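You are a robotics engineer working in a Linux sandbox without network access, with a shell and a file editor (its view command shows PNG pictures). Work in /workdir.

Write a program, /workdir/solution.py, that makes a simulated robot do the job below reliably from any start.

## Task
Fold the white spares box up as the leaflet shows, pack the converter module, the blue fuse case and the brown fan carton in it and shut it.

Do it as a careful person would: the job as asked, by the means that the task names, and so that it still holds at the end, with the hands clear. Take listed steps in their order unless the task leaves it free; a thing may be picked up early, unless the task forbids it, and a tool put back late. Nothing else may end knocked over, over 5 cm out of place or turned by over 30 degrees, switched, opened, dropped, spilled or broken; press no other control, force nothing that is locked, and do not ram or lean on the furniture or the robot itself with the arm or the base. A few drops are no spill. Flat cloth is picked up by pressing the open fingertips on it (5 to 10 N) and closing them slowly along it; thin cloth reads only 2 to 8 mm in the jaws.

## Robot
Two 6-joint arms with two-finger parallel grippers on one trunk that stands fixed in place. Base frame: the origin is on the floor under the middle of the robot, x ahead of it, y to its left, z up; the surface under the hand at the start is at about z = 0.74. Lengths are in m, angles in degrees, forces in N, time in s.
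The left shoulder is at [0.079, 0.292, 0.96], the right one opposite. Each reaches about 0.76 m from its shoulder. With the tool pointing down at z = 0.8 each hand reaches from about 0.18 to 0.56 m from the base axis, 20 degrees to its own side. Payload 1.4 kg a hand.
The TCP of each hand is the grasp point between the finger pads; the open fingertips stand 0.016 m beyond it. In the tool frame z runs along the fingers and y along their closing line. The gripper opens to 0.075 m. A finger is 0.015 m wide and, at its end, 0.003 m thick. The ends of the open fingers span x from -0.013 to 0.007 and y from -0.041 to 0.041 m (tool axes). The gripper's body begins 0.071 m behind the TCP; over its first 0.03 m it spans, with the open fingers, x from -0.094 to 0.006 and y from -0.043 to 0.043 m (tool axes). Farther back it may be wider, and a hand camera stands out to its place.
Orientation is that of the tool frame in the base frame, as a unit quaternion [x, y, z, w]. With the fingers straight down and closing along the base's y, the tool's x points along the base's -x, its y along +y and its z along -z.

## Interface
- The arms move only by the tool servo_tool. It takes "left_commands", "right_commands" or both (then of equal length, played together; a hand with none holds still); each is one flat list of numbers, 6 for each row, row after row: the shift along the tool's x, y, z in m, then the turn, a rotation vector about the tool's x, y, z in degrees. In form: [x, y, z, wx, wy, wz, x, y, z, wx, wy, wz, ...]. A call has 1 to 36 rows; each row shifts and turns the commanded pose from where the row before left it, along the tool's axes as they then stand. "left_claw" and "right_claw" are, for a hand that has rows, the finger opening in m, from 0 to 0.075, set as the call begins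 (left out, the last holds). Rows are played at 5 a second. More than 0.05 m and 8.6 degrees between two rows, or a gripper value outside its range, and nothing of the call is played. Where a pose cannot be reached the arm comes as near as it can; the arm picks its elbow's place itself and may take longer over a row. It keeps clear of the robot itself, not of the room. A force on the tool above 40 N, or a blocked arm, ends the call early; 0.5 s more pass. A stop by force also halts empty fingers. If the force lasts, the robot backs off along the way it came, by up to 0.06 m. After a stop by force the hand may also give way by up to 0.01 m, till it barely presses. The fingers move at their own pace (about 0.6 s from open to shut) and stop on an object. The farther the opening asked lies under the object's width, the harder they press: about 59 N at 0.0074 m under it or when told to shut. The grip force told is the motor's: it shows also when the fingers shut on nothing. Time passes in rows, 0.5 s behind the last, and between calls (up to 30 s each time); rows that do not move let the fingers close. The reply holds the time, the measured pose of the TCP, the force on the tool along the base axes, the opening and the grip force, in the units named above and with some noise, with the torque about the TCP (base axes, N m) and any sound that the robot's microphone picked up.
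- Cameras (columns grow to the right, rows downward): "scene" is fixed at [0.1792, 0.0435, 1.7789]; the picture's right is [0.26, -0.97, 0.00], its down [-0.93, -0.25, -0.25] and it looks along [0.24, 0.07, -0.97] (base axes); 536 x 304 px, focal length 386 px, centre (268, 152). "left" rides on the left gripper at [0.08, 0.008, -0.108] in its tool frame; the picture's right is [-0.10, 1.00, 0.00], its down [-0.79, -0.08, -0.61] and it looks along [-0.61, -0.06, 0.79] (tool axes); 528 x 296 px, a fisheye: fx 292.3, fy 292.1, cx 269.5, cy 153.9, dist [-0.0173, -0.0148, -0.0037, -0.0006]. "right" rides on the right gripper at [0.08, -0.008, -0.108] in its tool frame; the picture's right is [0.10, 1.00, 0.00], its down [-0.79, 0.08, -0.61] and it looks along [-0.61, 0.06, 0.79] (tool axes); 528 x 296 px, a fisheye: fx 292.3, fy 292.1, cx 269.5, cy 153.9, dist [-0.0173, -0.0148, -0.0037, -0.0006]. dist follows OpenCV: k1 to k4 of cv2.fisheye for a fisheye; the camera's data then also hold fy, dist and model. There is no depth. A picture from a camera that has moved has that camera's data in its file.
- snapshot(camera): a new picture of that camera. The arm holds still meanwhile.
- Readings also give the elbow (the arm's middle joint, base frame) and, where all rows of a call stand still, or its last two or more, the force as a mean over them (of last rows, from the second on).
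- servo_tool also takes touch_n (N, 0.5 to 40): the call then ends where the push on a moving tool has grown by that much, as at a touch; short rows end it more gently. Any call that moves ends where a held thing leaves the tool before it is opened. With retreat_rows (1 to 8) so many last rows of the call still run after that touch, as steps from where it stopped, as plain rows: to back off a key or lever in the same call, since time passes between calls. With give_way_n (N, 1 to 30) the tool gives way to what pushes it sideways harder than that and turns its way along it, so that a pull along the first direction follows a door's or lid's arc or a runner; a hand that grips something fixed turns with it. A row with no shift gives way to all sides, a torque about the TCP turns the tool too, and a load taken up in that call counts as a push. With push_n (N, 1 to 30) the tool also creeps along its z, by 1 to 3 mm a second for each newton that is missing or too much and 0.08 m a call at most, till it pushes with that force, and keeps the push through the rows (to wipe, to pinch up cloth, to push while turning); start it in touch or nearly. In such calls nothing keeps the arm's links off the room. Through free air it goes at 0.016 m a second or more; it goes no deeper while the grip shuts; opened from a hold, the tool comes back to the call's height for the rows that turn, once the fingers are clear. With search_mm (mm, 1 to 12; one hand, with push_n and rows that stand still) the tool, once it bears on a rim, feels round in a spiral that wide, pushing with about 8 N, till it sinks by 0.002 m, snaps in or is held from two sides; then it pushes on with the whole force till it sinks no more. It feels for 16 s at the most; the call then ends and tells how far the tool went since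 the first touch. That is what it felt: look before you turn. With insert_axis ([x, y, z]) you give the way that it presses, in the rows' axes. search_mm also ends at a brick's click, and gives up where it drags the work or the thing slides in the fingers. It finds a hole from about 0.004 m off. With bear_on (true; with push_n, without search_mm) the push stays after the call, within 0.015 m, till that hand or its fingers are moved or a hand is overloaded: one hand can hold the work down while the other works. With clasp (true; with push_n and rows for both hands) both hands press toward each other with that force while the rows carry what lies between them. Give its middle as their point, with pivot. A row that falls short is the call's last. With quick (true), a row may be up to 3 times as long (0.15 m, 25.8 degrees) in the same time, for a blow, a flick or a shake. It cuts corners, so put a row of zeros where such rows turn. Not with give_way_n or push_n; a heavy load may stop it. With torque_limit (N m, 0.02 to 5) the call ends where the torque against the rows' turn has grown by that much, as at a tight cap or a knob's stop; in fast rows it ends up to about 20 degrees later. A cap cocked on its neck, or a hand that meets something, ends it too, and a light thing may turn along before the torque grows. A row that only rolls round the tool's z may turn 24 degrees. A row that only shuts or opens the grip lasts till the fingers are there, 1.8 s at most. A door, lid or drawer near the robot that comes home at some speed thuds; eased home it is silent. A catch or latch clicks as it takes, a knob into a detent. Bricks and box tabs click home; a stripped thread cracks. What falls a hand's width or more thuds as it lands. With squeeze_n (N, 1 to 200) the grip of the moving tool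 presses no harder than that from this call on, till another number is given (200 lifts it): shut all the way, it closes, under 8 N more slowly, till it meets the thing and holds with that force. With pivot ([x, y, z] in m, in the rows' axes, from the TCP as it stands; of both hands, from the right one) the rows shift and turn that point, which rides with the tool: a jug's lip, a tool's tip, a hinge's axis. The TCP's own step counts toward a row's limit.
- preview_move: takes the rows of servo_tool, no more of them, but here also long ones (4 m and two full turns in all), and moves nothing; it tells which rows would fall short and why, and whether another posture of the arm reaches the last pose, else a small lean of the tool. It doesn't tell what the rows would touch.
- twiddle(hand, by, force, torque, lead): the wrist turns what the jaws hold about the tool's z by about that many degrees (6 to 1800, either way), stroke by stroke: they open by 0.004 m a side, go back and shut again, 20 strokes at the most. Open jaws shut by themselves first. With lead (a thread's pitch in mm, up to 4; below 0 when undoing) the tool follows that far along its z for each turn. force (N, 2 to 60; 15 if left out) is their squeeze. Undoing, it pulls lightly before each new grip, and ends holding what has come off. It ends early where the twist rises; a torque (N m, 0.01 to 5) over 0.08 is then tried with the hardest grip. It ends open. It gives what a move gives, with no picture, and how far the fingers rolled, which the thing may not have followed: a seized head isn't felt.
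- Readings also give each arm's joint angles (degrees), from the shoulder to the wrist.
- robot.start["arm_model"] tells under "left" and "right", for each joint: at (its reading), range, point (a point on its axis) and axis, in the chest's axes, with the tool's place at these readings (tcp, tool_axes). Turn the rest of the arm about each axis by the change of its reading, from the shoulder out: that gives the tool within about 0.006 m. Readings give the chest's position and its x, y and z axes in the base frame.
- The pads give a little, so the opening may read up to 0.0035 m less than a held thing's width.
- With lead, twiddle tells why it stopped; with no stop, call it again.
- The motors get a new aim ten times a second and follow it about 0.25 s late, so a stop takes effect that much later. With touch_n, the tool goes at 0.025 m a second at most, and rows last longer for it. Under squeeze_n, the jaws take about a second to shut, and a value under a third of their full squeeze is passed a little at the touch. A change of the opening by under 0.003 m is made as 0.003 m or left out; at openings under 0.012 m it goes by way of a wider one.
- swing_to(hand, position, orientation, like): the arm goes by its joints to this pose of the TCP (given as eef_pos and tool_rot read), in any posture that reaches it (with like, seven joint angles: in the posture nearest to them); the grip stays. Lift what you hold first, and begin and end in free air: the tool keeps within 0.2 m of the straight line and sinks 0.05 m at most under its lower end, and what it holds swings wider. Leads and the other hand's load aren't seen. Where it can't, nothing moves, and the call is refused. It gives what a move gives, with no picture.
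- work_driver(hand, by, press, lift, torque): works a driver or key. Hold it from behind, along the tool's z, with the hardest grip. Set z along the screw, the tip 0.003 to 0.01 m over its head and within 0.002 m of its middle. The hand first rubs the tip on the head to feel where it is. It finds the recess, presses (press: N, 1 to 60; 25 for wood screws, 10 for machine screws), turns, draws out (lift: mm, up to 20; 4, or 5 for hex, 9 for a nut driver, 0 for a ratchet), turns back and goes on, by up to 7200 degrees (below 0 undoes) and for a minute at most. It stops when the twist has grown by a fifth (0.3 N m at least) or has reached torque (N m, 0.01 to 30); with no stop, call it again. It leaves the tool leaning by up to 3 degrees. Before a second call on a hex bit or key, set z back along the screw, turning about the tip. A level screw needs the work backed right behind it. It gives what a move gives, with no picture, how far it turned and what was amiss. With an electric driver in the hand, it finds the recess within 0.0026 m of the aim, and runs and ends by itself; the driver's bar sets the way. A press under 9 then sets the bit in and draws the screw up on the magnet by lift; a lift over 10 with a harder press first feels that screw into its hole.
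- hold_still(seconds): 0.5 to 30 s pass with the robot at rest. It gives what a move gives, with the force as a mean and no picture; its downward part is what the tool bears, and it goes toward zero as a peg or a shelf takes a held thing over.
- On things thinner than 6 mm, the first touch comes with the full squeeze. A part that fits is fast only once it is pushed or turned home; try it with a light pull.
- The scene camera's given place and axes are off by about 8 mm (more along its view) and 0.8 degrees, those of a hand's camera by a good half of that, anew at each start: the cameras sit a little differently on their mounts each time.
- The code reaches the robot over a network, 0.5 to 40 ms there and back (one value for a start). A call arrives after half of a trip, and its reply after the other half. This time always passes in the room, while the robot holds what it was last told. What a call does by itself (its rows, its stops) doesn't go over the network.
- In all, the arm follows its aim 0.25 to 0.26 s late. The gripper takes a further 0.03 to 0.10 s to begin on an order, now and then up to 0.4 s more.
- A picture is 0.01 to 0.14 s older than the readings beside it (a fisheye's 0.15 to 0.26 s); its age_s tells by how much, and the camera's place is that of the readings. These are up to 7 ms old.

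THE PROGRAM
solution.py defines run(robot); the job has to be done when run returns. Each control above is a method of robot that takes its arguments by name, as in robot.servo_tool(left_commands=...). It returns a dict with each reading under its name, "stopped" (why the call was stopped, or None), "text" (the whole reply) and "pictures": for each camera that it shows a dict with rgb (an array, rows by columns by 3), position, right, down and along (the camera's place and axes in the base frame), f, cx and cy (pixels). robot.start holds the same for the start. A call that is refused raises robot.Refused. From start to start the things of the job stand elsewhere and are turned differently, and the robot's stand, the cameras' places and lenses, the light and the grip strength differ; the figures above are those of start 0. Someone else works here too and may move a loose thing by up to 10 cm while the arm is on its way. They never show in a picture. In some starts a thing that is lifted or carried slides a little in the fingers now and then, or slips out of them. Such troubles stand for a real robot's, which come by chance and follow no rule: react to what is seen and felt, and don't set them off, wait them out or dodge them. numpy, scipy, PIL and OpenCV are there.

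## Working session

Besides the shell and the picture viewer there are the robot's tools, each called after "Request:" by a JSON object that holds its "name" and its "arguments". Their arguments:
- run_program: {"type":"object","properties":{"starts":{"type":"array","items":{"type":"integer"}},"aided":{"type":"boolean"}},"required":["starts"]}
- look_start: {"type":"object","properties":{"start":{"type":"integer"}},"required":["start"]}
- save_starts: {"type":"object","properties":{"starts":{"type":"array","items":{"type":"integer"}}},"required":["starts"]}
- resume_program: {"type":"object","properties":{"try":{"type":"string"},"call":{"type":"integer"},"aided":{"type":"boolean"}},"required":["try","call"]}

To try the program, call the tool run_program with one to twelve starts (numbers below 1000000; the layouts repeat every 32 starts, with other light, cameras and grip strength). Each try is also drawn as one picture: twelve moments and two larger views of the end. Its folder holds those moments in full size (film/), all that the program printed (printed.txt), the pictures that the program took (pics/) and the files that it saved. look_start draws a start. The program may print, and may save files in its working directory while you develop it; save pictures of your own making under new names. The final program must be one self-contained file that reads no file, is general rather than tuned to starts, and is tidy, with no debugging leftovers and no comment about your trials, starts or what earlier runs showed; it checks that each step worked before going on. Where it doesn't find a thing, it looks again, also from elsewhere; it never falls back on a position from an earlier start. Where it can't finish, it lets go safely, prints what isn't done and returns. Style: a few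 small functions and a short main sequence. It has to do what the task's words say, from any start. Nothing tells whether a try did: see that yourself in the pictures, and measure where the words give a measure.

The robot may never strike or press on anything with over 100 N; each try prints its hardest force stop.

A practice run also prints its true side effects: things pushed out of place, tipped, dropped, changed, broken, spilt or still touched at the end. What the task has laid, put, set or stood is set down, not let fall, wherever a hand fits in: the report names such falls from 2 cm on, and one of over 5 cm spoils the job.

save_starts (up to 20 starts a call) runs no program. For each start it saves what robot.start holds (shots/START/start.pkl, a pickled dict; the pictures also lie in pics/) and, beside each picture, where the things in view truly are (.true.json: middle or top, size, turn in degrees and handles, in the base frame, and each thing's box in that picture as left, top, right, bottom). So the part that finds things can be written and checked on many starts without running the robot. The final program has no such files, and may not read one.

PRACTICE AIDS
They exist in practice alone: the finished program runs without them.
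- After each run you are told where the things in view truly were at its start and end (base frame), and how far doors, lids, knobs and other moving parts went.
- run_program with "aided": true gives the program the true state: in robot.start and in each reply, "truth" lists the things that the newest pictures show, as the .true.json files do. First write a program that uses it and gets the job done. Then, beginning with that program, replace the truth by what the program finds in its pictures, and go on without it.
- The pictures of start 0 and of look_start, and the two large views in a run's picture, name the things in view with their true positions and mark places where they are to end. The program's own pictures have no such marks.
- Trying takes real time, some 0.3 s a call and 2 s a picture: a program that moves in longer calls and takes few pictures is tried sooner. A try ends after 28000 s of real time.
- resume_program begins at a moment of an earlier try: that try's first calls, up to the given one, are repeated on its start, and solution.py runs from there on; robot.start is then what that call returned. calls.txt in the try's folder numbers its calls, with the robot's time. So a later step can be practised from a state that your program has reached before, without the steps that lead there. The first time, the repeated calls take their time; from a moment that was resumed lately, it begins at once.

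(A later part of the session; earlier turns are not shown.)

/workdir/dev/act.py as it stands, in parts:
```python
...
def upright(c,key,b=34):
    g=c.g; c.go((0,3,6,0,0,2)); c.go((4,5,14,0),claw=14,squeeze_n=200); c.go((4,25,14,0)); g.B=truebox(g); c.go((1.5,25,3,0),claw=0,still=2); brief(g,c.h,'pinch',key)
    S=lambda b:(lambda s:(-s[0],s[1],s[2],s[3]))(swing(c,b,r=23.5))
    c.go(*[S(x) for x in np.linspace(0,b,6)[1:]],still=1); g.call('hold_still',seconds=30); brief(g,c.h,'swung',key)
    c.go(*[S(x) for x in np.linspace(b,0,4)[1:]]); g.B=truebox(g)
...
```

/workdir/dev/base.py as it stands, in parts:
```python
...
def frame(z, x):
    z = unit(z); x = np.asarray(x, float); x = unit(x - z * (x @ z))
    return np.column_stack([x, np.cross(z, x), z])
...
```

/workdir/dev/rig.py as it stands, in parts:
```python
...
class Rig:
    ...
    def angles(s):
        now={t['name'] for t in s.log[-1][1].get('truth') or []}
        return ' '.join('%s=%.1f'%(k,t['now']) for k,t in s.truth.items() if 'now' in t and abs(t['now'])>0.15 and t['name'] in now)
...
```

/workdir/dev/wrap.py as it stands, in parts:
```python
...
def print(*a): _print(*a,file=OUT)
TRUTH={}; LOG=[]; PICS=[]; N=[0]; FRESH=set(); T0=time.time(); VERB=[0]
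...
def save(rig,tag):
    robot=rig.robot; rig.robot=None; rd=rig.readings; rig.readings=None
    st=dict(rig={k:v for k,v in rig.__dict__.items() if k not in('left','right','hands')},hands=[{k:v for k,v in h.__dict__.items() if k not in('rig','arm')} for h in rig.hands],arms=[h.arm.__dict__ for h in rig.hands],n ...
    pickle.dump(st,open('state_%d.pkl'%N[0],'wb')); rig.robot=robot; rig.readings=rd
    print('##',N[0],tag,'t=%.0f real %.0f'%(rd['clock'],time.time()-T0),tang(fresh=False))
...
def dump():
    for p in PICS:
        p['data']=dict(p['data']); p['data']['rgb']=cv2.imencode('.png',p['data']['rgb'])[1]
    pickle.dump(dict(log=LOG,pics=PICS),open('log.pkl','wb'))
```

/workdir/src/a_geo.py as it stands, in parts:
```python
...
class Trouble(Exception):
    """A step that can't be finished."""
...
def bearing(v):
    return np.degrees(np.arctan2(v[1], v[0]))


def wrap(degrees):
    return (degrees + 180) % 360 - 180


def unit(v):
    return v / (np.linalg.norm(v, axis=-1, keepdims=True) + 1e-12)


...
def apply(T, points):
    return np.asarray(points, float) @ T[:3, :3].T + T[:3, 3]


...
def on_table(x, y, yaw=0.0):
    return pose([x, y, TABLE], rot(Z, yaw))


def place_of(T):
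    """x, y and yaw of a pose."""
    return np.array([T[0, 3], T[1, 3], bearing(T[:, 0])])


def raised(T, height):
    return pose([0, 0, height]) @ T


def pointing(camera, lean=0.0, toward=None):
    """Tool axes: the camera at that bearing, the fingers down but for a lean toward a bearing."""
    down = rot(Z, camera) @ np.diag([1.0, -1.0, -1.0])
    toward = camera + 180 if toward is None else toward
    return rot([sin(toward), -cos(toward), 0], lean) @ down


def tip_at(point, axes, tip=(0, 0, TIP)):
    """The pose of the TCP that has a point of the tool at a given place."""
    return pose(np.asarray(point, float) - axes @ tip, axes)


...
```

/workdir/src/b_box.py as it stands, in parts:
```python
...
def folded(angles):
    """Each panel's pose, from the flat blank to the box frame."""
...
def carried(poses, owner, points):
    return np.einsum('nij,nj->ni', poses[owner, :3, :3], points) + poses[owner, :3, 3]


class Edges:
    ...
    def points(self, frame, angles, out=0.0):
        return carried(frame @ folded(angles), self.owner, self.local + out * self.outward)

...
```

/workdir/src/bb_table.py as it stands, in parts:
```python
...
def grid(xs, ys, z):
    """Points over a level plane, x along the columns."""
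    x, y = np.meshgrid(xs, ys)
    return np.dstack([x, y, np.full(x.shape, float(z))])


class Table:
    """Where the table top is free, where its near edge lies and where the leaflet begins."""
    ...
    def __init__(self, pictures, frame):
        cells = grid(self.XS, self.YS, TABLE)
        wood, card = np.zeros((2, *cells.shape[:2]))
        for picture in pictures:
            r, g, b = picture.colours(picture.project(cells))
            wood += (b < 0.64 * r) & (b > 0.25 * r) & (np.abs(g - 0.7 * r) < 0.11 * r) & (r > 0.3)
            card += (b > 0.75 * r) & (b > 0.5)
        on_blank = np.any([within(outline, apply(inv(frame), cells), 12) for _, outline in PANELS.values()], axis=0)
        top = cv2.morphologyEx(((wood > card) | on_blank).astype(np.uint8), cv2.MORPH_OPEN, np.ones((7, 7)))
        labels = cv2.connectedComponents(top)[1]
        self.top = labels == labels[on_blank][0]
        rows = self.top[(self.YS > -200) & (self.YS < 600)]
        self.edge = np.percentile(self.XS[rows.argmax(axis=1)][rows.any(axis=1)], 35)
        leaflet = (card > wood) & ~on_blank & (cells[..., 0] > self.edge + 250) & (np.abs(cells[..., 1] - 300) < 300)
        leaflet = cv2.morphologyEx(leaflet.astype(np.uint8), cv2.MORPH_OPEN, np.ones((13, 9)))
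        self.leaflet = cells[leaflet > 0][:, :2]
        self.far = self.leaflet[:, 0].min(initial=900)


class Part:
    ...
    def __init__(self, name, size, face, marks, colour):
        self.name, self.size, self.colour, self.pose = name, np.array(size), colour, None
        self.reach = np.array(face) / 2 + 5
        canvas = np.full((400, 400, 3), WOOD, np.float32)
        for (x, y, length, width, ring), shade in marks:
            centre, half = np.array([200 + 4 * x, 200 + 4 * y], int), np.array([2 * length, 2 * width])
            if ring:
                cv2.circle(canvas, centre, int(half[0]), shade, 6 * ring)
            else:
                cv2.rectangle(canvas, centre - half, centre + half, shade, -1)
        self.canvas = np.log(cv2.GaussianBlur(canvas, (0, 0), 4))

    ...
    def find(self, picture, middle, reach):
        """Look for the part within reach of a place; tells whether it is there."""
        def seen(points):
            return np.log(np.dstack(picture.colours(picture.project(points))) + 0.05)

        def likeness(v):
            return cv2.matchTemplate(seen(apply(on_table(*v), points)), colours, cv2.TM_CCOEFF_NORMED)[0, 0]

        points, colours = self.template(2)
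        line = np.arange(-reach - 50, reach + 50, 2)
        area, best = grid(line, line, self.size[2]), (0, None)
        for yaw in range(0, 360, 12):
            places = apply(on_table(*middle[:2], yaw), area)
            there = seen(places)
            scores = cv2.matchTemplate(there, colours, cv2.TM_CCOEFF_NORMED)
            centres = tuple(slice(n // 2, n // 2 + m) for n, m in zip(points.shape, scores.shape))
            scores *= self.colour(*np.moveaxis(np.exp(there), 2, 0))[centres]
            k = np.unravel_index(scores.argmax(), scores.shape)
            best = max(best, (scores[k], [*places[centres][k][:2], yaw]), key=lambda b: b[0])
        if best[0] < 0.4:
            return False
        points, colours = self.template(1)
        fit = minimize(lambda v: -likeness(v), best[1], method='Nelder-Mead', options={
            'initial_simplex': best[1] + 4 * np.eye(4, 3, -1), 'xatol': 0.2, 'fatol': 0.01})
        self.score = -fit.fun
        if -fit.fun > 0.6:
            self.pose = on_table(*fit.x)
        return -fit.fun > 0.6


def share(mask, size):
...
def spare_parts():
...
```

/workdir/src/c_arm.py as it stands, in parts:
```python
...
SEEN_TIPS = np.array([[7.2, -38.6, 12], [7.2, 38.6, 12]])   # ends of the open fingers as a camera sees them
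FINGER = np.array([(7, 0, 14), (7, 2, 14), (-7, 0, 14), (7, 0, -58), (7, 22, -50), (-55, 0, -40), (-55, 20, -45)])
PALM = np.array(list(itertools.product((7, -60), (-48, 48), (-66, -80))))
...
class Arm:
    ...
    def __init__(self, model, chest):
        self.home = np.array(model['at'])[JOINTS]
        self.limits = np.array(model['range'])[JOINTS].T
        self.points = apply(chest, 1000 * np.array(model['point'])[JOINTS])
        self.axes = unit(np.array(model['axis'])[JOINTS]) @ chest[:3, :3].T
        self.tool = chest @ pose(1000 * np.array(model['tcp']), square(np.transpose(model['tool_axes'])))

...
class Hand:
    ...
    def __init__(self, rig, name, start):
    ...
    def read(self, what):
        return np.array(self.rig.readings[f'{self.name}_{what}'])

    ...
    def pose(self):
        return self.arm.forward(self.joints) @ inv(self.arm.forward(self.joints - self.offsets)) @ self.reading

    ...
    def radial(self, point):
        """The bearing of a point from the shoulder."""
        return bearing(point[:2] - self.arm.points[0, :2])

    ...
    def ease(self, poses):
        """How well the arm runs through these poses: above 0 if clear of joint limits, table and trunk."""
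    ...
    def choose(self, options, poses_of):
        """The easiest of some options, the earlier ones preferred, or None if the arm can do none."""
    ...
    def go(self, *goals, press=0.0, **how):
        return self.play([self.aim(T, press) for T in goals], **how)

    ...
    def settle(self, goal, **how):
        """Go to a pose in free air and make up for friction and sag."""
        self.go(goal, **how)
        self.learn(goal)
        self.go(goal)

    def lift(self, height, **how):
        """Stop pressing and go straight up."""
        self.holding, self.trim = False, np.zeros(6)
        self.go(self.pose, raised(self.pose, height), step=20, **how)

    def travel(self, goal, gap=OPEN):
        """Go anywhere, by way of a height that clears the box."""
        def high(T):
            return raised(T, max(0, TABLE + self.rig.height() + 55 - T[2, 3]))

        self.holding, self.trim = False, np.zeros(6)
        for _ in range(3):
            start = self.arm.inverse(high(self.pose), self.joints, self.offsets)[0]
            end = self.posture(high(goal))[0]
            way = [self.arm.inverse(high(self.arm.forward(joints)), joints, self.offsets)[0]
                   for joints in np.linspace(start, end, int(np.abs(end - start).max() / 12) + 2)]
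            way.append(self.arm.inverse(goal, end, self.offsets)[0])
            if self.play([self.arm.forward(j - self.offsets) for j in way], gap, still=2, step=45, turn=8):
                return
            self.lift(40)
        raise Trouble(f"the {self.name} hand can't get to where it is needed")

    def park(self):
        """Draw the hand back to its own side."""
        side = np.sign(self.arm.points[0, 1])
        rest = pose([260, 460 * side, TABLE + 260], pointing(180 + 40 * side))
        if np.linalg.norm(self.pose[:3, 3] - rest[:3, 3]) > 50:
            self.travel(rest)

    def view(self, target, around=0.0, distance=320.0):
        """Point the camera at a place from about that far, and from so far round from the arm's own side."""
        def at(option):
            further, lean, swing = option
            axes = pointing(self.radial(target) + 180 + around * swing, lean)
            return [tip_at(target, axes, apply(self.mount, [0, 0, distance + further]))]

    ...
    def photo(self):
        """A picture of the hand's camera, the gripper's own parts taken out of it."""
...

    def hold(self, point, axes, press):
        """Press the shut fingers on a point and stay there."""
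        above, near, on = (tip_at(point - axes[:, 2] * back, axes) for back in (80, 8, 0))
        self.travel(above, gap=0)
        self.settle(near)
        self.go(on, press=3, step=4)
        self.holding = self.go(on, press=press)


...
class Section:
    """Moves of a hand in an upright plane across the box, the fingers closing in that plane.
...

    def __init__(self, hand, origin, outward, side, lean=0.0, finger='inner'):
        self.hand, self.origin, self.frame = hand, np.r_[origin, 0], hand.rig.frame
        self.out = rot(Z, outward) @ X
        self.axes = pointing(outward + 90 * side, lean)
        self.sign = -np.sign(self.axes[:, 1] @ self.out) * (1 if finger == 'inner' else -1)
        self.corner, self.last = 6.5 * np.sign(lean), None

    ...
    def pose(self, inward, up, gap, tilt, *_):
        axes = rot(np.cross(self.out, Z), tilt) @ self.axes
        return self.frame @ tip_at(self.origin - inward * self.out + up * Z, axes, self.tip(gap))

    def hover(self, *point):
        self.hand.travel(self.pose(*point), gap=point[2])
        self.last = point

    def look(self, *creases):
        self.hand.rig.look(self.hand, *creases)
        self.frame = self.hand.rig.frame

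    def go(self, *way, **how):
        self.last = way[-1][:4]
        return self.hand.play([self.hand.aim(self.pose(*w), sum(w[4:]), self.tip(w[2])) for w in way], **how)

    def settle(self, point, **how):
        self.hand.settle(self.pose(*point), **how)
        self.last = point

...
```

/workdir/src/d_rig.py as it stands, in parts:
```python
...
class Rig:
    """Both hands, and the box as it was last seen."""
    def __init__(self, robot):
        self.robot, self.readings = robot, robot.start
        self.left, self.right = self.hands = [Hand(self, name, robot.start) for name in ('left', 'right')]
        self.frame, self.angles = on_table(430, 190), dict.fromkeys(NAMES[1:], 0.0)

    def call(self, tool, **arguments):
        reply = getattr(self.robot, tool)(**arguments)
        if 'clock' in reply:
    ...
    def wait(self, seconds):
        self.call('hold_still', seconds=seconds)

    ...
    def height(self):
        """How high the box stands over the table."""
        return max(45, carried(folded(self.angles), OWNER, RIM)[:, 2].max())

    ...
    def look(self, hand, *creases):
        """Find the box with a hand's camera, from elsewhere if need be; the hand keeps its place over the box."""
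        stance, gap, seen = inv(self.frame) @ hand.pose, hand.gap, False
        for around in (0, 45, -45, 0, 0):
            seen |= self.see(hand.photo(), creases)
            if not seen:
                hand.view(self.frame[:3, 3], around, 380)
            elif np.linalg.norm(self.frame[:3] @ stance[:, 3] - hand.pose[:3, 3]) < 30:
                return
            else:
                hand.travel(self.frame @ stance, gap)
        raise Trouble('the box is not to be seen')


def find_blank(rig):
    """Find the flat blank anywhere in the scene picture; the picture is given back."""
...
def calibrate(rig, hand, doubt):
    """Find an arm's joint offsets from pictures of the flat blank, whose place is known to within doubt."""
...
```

```bash
cd /workdir; python3 - <<'E'
import re
p='src/c_arm.py'; s=open(p).read()
s=s.replace("""FINGER = np.array([(7, 0, 14), (7, 2, 14), (-7, 0, 14), (7, 0, -58), (7, 22, -50), (-55, 0, -40), (-55, 20, -45)])""",
"""FINGER = np.array([(7, 0, 14), (7, 2, 14), (-7, 0, 14), (7, 0, -58), (7, 22, -50), (-20, 32, -62),
                   (-55, 0, -40), (-55, 20, -45)])""")
s=s.replace('''    def travel(self, goal, gap=OPEN):
        """Go anywhere, by way of a height that clears the box."""
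        def high(T):
            return raised(T, max(0, TABLE + self.rig.height() + 55 - T[2, 3]))
''','''    def travel(self, goal, gap=OPEN, over=None):
        """Go anywhere, by way of a height over the table: if none is given, one that clears the box."""
        def high(T):
            return raised(T, max(0, TABLE + (over or self.rig.height() + 55) - T[2, 3]))
''')
s=s.replace('''        self.hand, self.origin, self.frame = hand, np.r_[origin, 0], hand.rig.frame
''','''        self.hand, self.origin = hand, np.r_[origin, 0]
''')
s=s.replace("return self.frame @ tip_at(self.origin","return self.hand.rig.frame @ tip_at(self.origin")
s=s.replace('''    def hover(self, *point):
        self.hand.travel(self.pose(*point), gap=point[2])
        self.last = point

    def look(self, *creases):
        self.hand.rig.look(self.hand, *creases)
        self.frame = self.hand.rig.frame
''','''    def hover(self, *point):
        """Come to a way point over the box and look where the box is."""
        self.hand.travel(self.pose(*point), gap=point[2])
        self.hand.rig.look(self.hand)
        self.last = point

    def leave(self, *way, creases=(), **how):
        """Draw the fingers out through way points and look what has become of the creases."""
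        self.hand.trim = np.zeros(6)
        self.go(*way, still=2, **how)
        self.hand.rig.look(self.hand, *creases)
''')
s=s.replace('''    def hold(self, point, axes, press):
        """Press the shut fingers on a point and stay there."""
        above, near, on = (tip_at(point - axes[:, 2] * back, axes) for back in (80, 8, 0))
        self.travel(above, gap=0)
        self.settle(near)
        self.go(on, press=3, step=4)
        self.holding = self.go(on, press=press)
''','''    def press_on(self, grip, press, gap=0.0):
        """Set the fingers on the box in a pose given in its frame, and keep them pressed there."""
        self.travel(raised(self.rig.frame @ grip, 85))
        self.rig.look(self)
        on = self.rig.frame @ grip
        self.settle(raised(on, 10), gap=gap)
        self.go(on, press=3, step=5)
        self.holding = self.go(on, press=press)
''')
open(p,'w').write(s)
p='src/bb_table.py'; s=open(p).read()
s=s.replace("""        self.leaflet = cells[leaflet > 0][:, :2]
        self.far = self.leaflet[:, 0].min(initial=900)
""","""        self.far = cells[leaflet > 0][:, 0].min(initial=900)
""")
s=s.replace("        self.score = -fit.fun\n","")
open(p,'w').write(s)
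p='src/d_rig.py'; s=open(p).read()
s=s.replace("""dict.fromkeys(NAMES[1:], 0.0)

""","""dict.fromkeys(NAMES[1:], 0.0)
        self.parts, self.table = spare_parts(), None

""",1)
s+='''

PART_SPOTS = np.array([(380, -90, TABLE), (580, -90, TABLE), (580, -270, TABLE), (360, -280, TABLE)])


def survey(rig):
    """Find the blank, the table's bounds and the parts, and learn how the arms truly stand."""
    for hand in rig.hands:
        hand.park()
    scene = find_blank(rig) or find_blank(rig)
    pictures = calibrate(rig, rig.left, (15, 15, 1))
    rig.left.park()
    pictures += calibrate(rig, rig.right, (6, 6, 0.6))
    if scene:
        scene.camera = rig.frame @ inv(scene.blank) @ scene.camera
        pictures.append(scene)
    for spot in PART_SPOTS:
        if rig.right.view(spot):
            pictures.append(rig.right.photo())
            for part in rig.parts:
                if part.pose is None:
                    part.find(pictures[-1], spot, 160)
    rig.right.park()
    rig.table = Table(pictures, rig.frame)
'''
open(p,'w').write(s)
E
cat > src/e_move.py <<'E'


# ---------------------------------------------------------------- sliding the box about

def crowding(rig, places):
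    """How much the box, at these places (x, y, yaw), would crowd the leaflet, the parts and the table's edge."""
    outline = carried(folded(rig.angles), OWNER, RIM)[::3]
    parts = [part.pose[:3, 3] for part in rig.parts if part.pose is not None]
    total = 0.0
    for place in places:
        rim = apply(on_table(*place), outline)
        total += 5 * max(0, rim[:, 0].max() + 10 - rig.table.far) + 5 * max(0, rig.table.edge + 70 - place[0])
        total += sum(max(0, 55 - np.linalg.norm(rim - part, axis=1).min()) for part in parts)
    return total


def between(a, b, step=30, turn=8):
    """Places from one to another in short steps."""
    return np.linspace(a, b, int(max(np.hypot(*(b - a)[:2]) / step, abs(b[2] - a[2]) / turn)) + 2)


def next_place(rig, goal):
    """Where to slide the box next on its freest way to a goal: straight there, or by a place to turn it at."""
    def cost(route):
        legs = [between(a, b) for a, b in zip(route, route[1:])]
        return sum(crowding(rig, leg[1:]) + 3 * len(leg) + 20 for leg in legs)

    here = place_of(rig.frame)
    least = wrap(goal[2] - here[2])
    routes = [np.array([here, [*goal[:2], here[2] + least]])]
    if abs(least) > 12:
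        spots = [here[:2], *itertools.product(np.arange(max(300, rig.table.edge + 80), 500, 40), (200, 320))]
        for spot, turn in itertools.product(spots, (least, least - 360 * np.sign(least))):
            route = np.array([here, [*spot, here[2]], [*spot, here[2] + turn], [*goal[:2], here[2] + turn]])
            routes.append(route[1:] if np.hypot(*(here[:2] - spot)) < 25 else route)
    move = min(routes, key=cost)[1] - here
    return here + move * min(1, 60 / (abs(move[2]) + 1e-9))


def slide_box(rig, goal):
    """One stroke: press the open fingertips on the floor and take the box toward a place."""
    def grip(option):
        camera, lean, x = option
        return tip_at([x, 0, CARD], pointing(hand.radial(middle) + camera - middle[2], lean))

    hand, here = rig.left, place_of(rig.frame)
    options = [(180 + swing, lean, x) for lean in (0, 12, 22, -12) for x in (0, -45, 45)
               for swing in (0, 40, -40, 80, -80)]
    for part in (1, 0.5, 0.25):
        end = here + (goal - here) * part
        middle = (here + end) / 2
        option = hand.choose(options, lambda o: [on_table(*p) @ grip(o) for p in np.linspace(here, end, 3)])
        if option:
            hand.press_on(grip(option), 10, OPEN)
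            here = place_of(rig.frame)
            lead = np.r_[5 * unit((end - here)[:2]), 0]
            way = [on_table(*p + lead) @ grip(option) for p in between(here, here + wrapped(end - here))[1:]]
            hand.go(*way, press=10, step=15, turn=4, still=1)
            rig.frame = on_table(*place_of(hand.pose @ inv(grip(option))))
            hand.lift(85, still=2)
            rig.look(hand)
            return
    raise Trouble('the box is out of reach')


def wrapped(move):
    return np.r_[move[:2], wrap(move[2])]


def shift_box(rig, x, y):
    """Slide the box to a place, its lid to the left; a little short of it or askew if the leaflet is near."""
    places = [np.array([x - back, y, yaw]) for back in (0, 8, 16, 30, 50) for yaw in (0, 4, 8)]
    goal = min(places, key=lambda place: crowding(rig, [place]) + x - place[0] + place[2] / 2)
    for _ in range(10):
        off = wrapped(goal - place_of(rig.frame))
        if abs(off[0]) < 8 and abs(off[1]) < 12 and abs(off[2]) < 3:
            return
        slide_box(rig, next_place(rig, goal))
    raise Trouble("the box doesn't slide to where it can be worked")


# ---------------------------------------------------------------- moving the parts

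def look_for(rig, part):
    """Find a part from near by; if it isn't where it was, search the table and the box for it."""
    hand = rig.right
    last = [] if part.pose is None else [part.pose[:3, 3]]
    spots = [*last, *PART_SPOTS, rig.frame[:3, 3]]
    for around, spot in itertools.product((0, 50, -50), spots):
        if hand.view(spot, around, 260) and part.find(hand.photo(), spot, 150):
            first = part.pose[:3, 3]
            if np.linalg.norm(first - spot) < 25 or hand.view(first, 0, 240) and part.find(hand.photo(), first, 40):
                return
    raise Trouble(f'the {part.name} is not to be found')


def free_spot(rig, part):
    """A place near a part that is in easy reach, out of the box's way and apart from the other parts."""
    cells = grid(Table.XS, Table.YS, TABLE)
    reach = np.linalg.norm((cells - rig.right.arm.points[0])[..., :2], axis=2)
    score = -np.linalg.norm(cells - part.pose[:3, 3], axis=2) / 8
    score += np.minimum(5 * cv2.distanceTransform(rig.table.top.astype(np.uint8), cv2.DIST_L2, 3), 50) * 3
    for other in rig.parts:
        if other is not part and other.pose is not None:
            score += np.minimum(np.linalg.norm(cells - other.pose[:3, 3], axis=2), 105)
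    score[(reach > 500) | (cells[..., 0] < 300) | (cells[..., 1] > -115)] = -np.inf
    return cells.reshape(-1, 3)[score.argmax()]


def drag(rig, part, spot):
    """Press the shut fingers on a part that can't be gripped where it lies, and draw it to a spot."""
    def way(option):
        camera, lean = option
        axes = pointing(outward + camera, lean, outward)
        return [tip_at(p + part.size[2] * Z, axes) for p in np.linspace(start, spot, 4)]

    hand = rig.right
    outward = hand.radial(part.pose[:3, 3])
    start = part.pose[:3, 3] + 8 * unit(spot - part.pose[:3, 3])
    option = hand.choose([(camera, lean) for lean in (0, 20, 35, 45, 55, 62) for camera in (180, 90, -90)], way)
    if not option:
        raise Trouble(f'the {part.name} is out of reach')
    poses = way(option)
    hand.travel(raised(poses[0], 50), gap=0)
    hand.settle(raised(poses[0], 12))
    hand.go(poses[0], press=6, step=5)
    hand.go(*poses[1:], press=6, step=12)
    hand.lift(60)
    part.pose = on_table(*spot[:2], place_of(part.pose)[2])


def carry(rig, part, goals, over):
    """Pick a part up and set it down in one of the goal poses. False if there is no way to grip it."""
    def grip(turn, lean):
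        return tip_at([0, 0, 6], pointing(turn, lean), (6.5 * np.sign(lean), 0, TIP))

    def held():
        return abs(hand.gap - width) < 6

    hand, width = rig.right, part.size[1]
    turns = range(0, 360, 90 if part.size[0] == width else 180)
    options = [(turn, lean, goal) for lean in (0, 14, -14, 26) for goal in goals
               if hand.ease([raised(goal @ grip(0, lean), z) for z in (0, over)]) > 2 for turn in turns]
    option = hand.choose(options, lambda o: [raised(part.pose @ grip(*o[:2]), z) for z in (0, over)])
    if not option:
        return False
    turn, lean, goal = option
    hand.travel(raised(part.pose @ grip(turn, lean), 70))
    if part.find(hand.photo(), part.pose[:3, 3], 20):
        yaw = place_of(part.pose)[2]
    return True
E
```

```text
(no output)
```

```bash
cd /workdir; python3 - <<'E'
p='src/e_move.py'; s=open(p).read()
s=s[:s.index('def free_spot')]
s+='''def free_spot(rig, part):
    """A place near a part that is in easy reach, out of the box's way and apart from the other parts."""
    cells, here = grid(Table.XS, Table.YS, TABLE), part.pose[:3, 3]
    reach = np.linalg.norm((cells - rig.right.arm.points[0])[..., :2], axis=2)
    inland = 5 * cv2.distanceTransform(rig.table.top.astype(np.uint8), cv2.DIST_L2, 3)
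    score = 3 * np.minimum(inland, 55) - np.linalg.norm(cells - here, axis=2) / 8
    for other in rig.parts:
        if other is not part and other.pose is not None:
            apart = np.linalg.norm(np.linspace(here, cells, 6)[1:] - other.pose[:3, 3], axis=3)
            score += np.minimum(apart.min(axis=0), 85) + np.minimum(apart[-1], 110)
    score[(reach > 505) | (cells[..., 0] < 290) | (cells[..., 1] > -120)] = -np.inf
    return cells.reshape(-1, 3)[score.argmax()]


def drag(rig, part, spot):
    """Press the shut fingers on a part and draw it to a spot."""
    def way(option):
        camera, lean = option
        axes = pointing(outward + camera, lean, outward)
        return [tip_at(p + part.size[2] * Z + 7 * ahead, axes) for p in np.linspace(here, spot, 4)]

    hand, here = rig.right, part.pose[:3, 3]
    outward, ahead = hand.radial(here), unit(spot - here)
    options = [(camera, lean) for lean in (0, 20, -20, 35, 45, 55, 62) for camera in (180, 90, -90)]
    option = hand.choose(options, way)
    if not option:
        raise Trouble(f'the {part.name} is out of reach')
    first, *rest = way(option)
    hand.travel(raised(first, 50), gap=0)
    hand.settle(raised(first, 12))
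    hand.go(first, press=6, step=5)
    hand.go(*rest, press=6, step=12)
    hand.lift(60, gap=OPEN)
    part.pose = on_table(*spot[:2], place_of(part.pose)[2])


def gather_parts(rig):
    """Draw the parts that are in the box's way or too far off to free spots."""
    def astray(part):
        x, y, _ = part.pose[:3, 3]
        return y > -95 or np.hypot(*([x, y] - rig.right.arm.points[0, :2])) > 535

    for part in rig.parts:
        if part.pose is None:
            look_for(rig, part)
    for _ in range(9):
        strays = [part for part in rig.parts if astray(part)]
        if not strays:
            return rig.right.park()
        part = min(strays, key=lambda p: p.pose[0, 3] + 2 * p.pose[1, 3])
        look_for(rig, part)
        if astray(part):
            drag(rig, part, free_spot(rig, part))
            look_for(rig, part)
    raise Trouble("the parts can't be cleared out of the box's way")
'''
open(p,'w').write(s)

p='src/bb_table.py'; s=open(p).read()
s=s.replace("""        labels = cv2.connectedComponents(top)[1]
        self.top = labels == labels[on_blank][0]
""","""        labels = cv2.connectedComponents(top)[1]
        top = (labels == labels[on_blank][0]).astype(np.uint8)
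        self.top = cv2.morphologyEx(top, cv2.MORPH_CLOSE, np.ones((23, 23)), borderValue=0) > 0
""")
s=s.replace("""        self.reach = np.array(face) / 2 + 5
""","""        self.reach, self.symmetry = np.array(face) / 2 + 5, 90 if size[0] == size[1] else 180
""")
s=s.replace("""        if -fit.fun > 0.6:
            self.pose = on_table(*fit.x)
""","""        if -fit.fun > 0.6:
            x, y, yaw = fit.x
            before = 0 if self.pose is None else place_of(self.pose)[2]
            self.pose = on_table(x, y, yaw - self.symmetry * round((yaw - before) / self.symmetry))
""")
open(p,'w').write(s)

p='src/c_arm.py'; s=open(p).read()
s=s.replace("def travel(self, goal, gap=OPEN, over=None):","def travel(self, goal, gap=None, over=None):")
s=s.replace("            self.travel(rest)","            self.travel(rest, OPEN)")
s=s.replace("self.travel(raised(self.rig.frame @ grip, 85))","self.travel(raised(self.rig.frame @ grip, 85), OPEN)")
s=s.replace("def __init__(self, hand, origin, outward, side, lean=0.0, finger='inner'):","def __init__(self, hand, origin, outward, camera, lean=0.0, finger='inner'):")
s=s.replace("pointing(outward + 90 * side, lean)","pointing(camera, lean)")
open(p,'w').write(s)
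p='src/d_rig.py'; s=open(p).read()
s=s.replace("stance, gap, seen = inv(self.frame) @ hand.pose, hand.gap, False","stance, seen = inv(self.frame) @ hand.pose, False")
s=s.replace("hand.travel(self.frame @ stance, gap)","hand.travel(self.frame @ stance)")
open(p,'w').write(s)
E
cat > src/f_fold.py <<'E'


# ---------------------------------------------------------------- sides, wings and flap

# Where each crease is worked: a point on it, the bearings of its panel and of the camera, the panel's length.
CREASES = {'side+': ((101.5, 0), 0, 90, 53.5), 'side-': ((-101.5, 0), 180, 90, 53.5),
           'wing+': ((97, 225), 0, 90, 45), 'wing-': ((-97, 225), 180, 90, 45),
           'flap': ((0, 287.5), 90, 180, 46.7)}


def section(hand, origin, outward, camera, way, leans=(0, 10, -10, 20, -20), finger='inner'):
    """The section across a crease in which the hand gets through some way points most easily."""
    cuts = [Section(hand, origin, outward, camera + turn, lean, finger) for turn in (0, 180) for lean in leans]
    cut = hand.choose(cuts, lambda c: [c.pose(*point) for point in way])
    if cut is None:
        raise Trouble(f'the {hand.name} hand does not reach the crease')
    return cut


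def ratchet(cut, length, angle, squeeze, seconds):
    """Raise a panel a little: hold its crease down with one finger, catch its edge with the other, and tilt."""
    edge = length * cos(angle) + 1.5 * sin(angle)
    inward, tilt = min(71 - edge, 22), -4.5 if angle < 6 else 0
    gap = inward + edge - 1
    cut.settle((inward, 12, OPEN, tilt), gap=OPEN)
    cut.go((inward, 3, OPEN, tilt, 3), step=5)
    cut.go((inward - 2, 3, gap, tilt, 3), gap=gap, still=1)
    cut.go((inward + 2, 3, gap, tilt, 22))
    cut.go((inward + 2, 3, gap - 3, tilt, 22), gap=0, squeeze=squeeze, still=2)
    gap = max(cut.hand.gap, 17)
    cut.go((inward - 6, 3, gap - 6, 18, 22), (inward - 12, 3, gap - 14, 36, 22), turn=5, still=2)
    cut.hand.rig.wait(seconds)
    gap = min(cut.hand.gap + 10, OPEN)
    cut.go((inward - 12, 3, gap, 36, 9), gap=gap, still=1)
    cut.go((inward - 12, 3, OPEN, 25, 5), gap=OPEN, still=1)
    cut.go((inward - 12, 3, OPEN, 0, 2), (inward - 12, 12, OPEN, 0))


def overfold(cut, length, angle, flat):
    """Close the fingers on a half raised panel till it lies far over, so that it springs back to about upright."""
    inward = min(52 if flat else 46, 72 - length * cos(angle) - 1.5 * sin(angle))
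    press = 15 if flat else 22
    closing = [(inward + 8, 5), (inward + 6, 17), (inward + 2, 28), (40, 28), (34, 28), (29, 27)]
    closing += [(27, 18), (26, 12)] * flat
    cut.settle((inward, 12, OPEN, 0), gap=OPEN)
    cut.go((inward + 3, 3, OPEN, 0, 3), step=5)
    cut.go((inward + 5, 3, OPEN, 3, press))
    for gap, tilt in closing:
        cut.go((inward + 5, 3, gap, tilt, press), gap=gap, still=1)
    cut.hand.rig.wait(30)
    for gap, tilt in [(29, 25)] * flat + [(36, 28), (50, 28), (62, 19), (OPEN, 5)]:
        cut.go((inward, 3, gap, tilt, 0.6 * press), gap=gap)
    cut.go((inward, 3, OPEN, 0), (inward, 25, OPEN, 0))


def fold_up(rig, name, least):
    """Fold a side, a wing or the flap until it stays at that angle or more."""
    origin, outward, camera, length = CREASES[name]
    above = (25, 80, OPEN, 0)
    cut = section(rig.left, origin, outward, camera, [above, (18, 3, OPEN, -5), (6, 3, 45, 36), (50, 3, 30, 28)])
    cut.hover(*above)
    for _ in range(12):
        angle = rig.angles[name]
        if angle >= least:
            return
        if angle < 50:
            ratchet(cut, length, angle, 10 if 6 <= angle <= 30 else 15, 20)
        else:
            overfold(cut, length, angle, least > 85)
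        cut.leave(above, creases=[(name, max(0, angle - 10), min(angle + 50, 110))])
    raise Trouble(f"the box's {name} doesn't stay up")


# ---------------------------------------------------------------- the ears

def fold_ear(rig, sx, sy):
    """Pinch an ear and twist it far inward, so that it springs back to lie across the box."""
    def at(angle, up=33, out=0):
        along = np.array([-sx * sin(angle), sy * cos(angle), 0])
        normal = np.array([sx * cos(angle), sy * sin(angle), 0])
        side = pose([101.5 * sx, 0, CARD / 2], rot(sx * Y, 6 * min(1, angle / 69)))
        point = np.array([0, 78.2 * sy, up]) + 44 * along + out * normal
        return rig.frame @ side @ tip_at(point, pointing(bearing(sx * along)))

    hand, name = rig.left, ('front' if sy < 0 else 'back') + ' ear' + ('+' if sx > 0 else '-')
    for _ in range(4):
        start = rig.angles[name]
        if start >= 78:
            return
        aside = 12 * cos(start)
        hand.travel(at(start, 85, aside), 55)
        rig.look(hand)
        hand.settle(at(start, out=aside), step=15)
        hand.go(at(start), gap=0, still=4)
        hand.go(*map(at, np.linspace(start, 142, 25)[1:]))
        rig.wait(30)
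        hand.go(*map(at, (127, 112, 95, 88)))
        hand.go(at(88), gap=30, still=2)
        hand.go(at(88, 95), still=2)
        rig.look(hand, (name, 0, 100))
    raise Trouble(f"the box's {name} doesn't stay in")


def hold_down(rig, spot, lean, toward, camera, press):
    """Hold the box with the right hand; the bearings count from the way out from its shoulder."""
    outward = rig.right.radial(apply(rig.frame, [*spot, 0])) - place_of(rig.frame)[2]
    rig.right.press_on(tip_at([*spot, CARD], pointing(outward + camera, lean, outward + toward)), press)


def fold_ears(rig):
    hold_down(rig, (0, -172), 30, 0, 90, 10)
    for corner in ((1, 1), (1, -1), (-1, 1)):
        fold_ear(rig, *corner)
    rig.right.lift(80)
    hold_down(rig, (75, -175), 35, 50, 135, 10)
    fold_ear(rig, -1, -1)
    rig.right.lift(80)
    rig.right.park()
E
cat > solution.py <<'E'
exec(open('/workdir/dev/wrap.py').read())
def run(robot):
    try: main(robot)
    except Trouble as t: print('TROUBLE',t)
    except Exception: print(traceback.format_exc())
    finally: dump()
def main(robot):
    rig=Rig(robot)
    survey(rig); print('table',rig.table.edge,rig.table.far); parts(rig); save(rig,'survey')
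    shift_box(rig,min(430,rig.table.far-167),250); save(rig,'shifted'); rig.left.park()
    gather_parts(rig); parts(rig); save(rig,'gathered')
    fold_up(rig,'side+',80); save(rig,'side+')
    shift_box(rig,max(420,rig.table.edge+115),250)
    fold_up(rig,'side-',80); save(rig,'side-')
    shift_box(rig,max(400,rig.table.edge+80),270); save(rig,'shifted')
    fold_ears(rig); save(rig,'ears')
E
cat >> dev/wrap.py <<'E'
def parts(rig):
    o=[]
    for p in rig.parts:
        t=TRUTH.get(p.name); o.append('%s %s/%s'%(p.name.split()[0],None if p.pose is None else np.round(place_of(p.pose)),t and np.round([t['centre'][0]*1000,t['centre'][1]*1000,t['yaw']])))
    print(*o)
_drag=drag
def drag(rig,part,spot): print(N[0],'drag',part.name,np.round(part.pose[:2,3]),spot[:2]); _drag(rig,part,spot)
_slide=slide_box
def slide_box(rig,goal):
    a=place_of(rig.frame); _slide(rig,goal); print(N[0],'slide',np.round(a),np.round(goal),np.round(place_of(rig.frame)))
E
cat > /tmp/t.py <<'E'
exec(open('/workdir/dev/lib.py').read())
print('ok')
E
python3 /tmp/t.py
```

```text
ok
```

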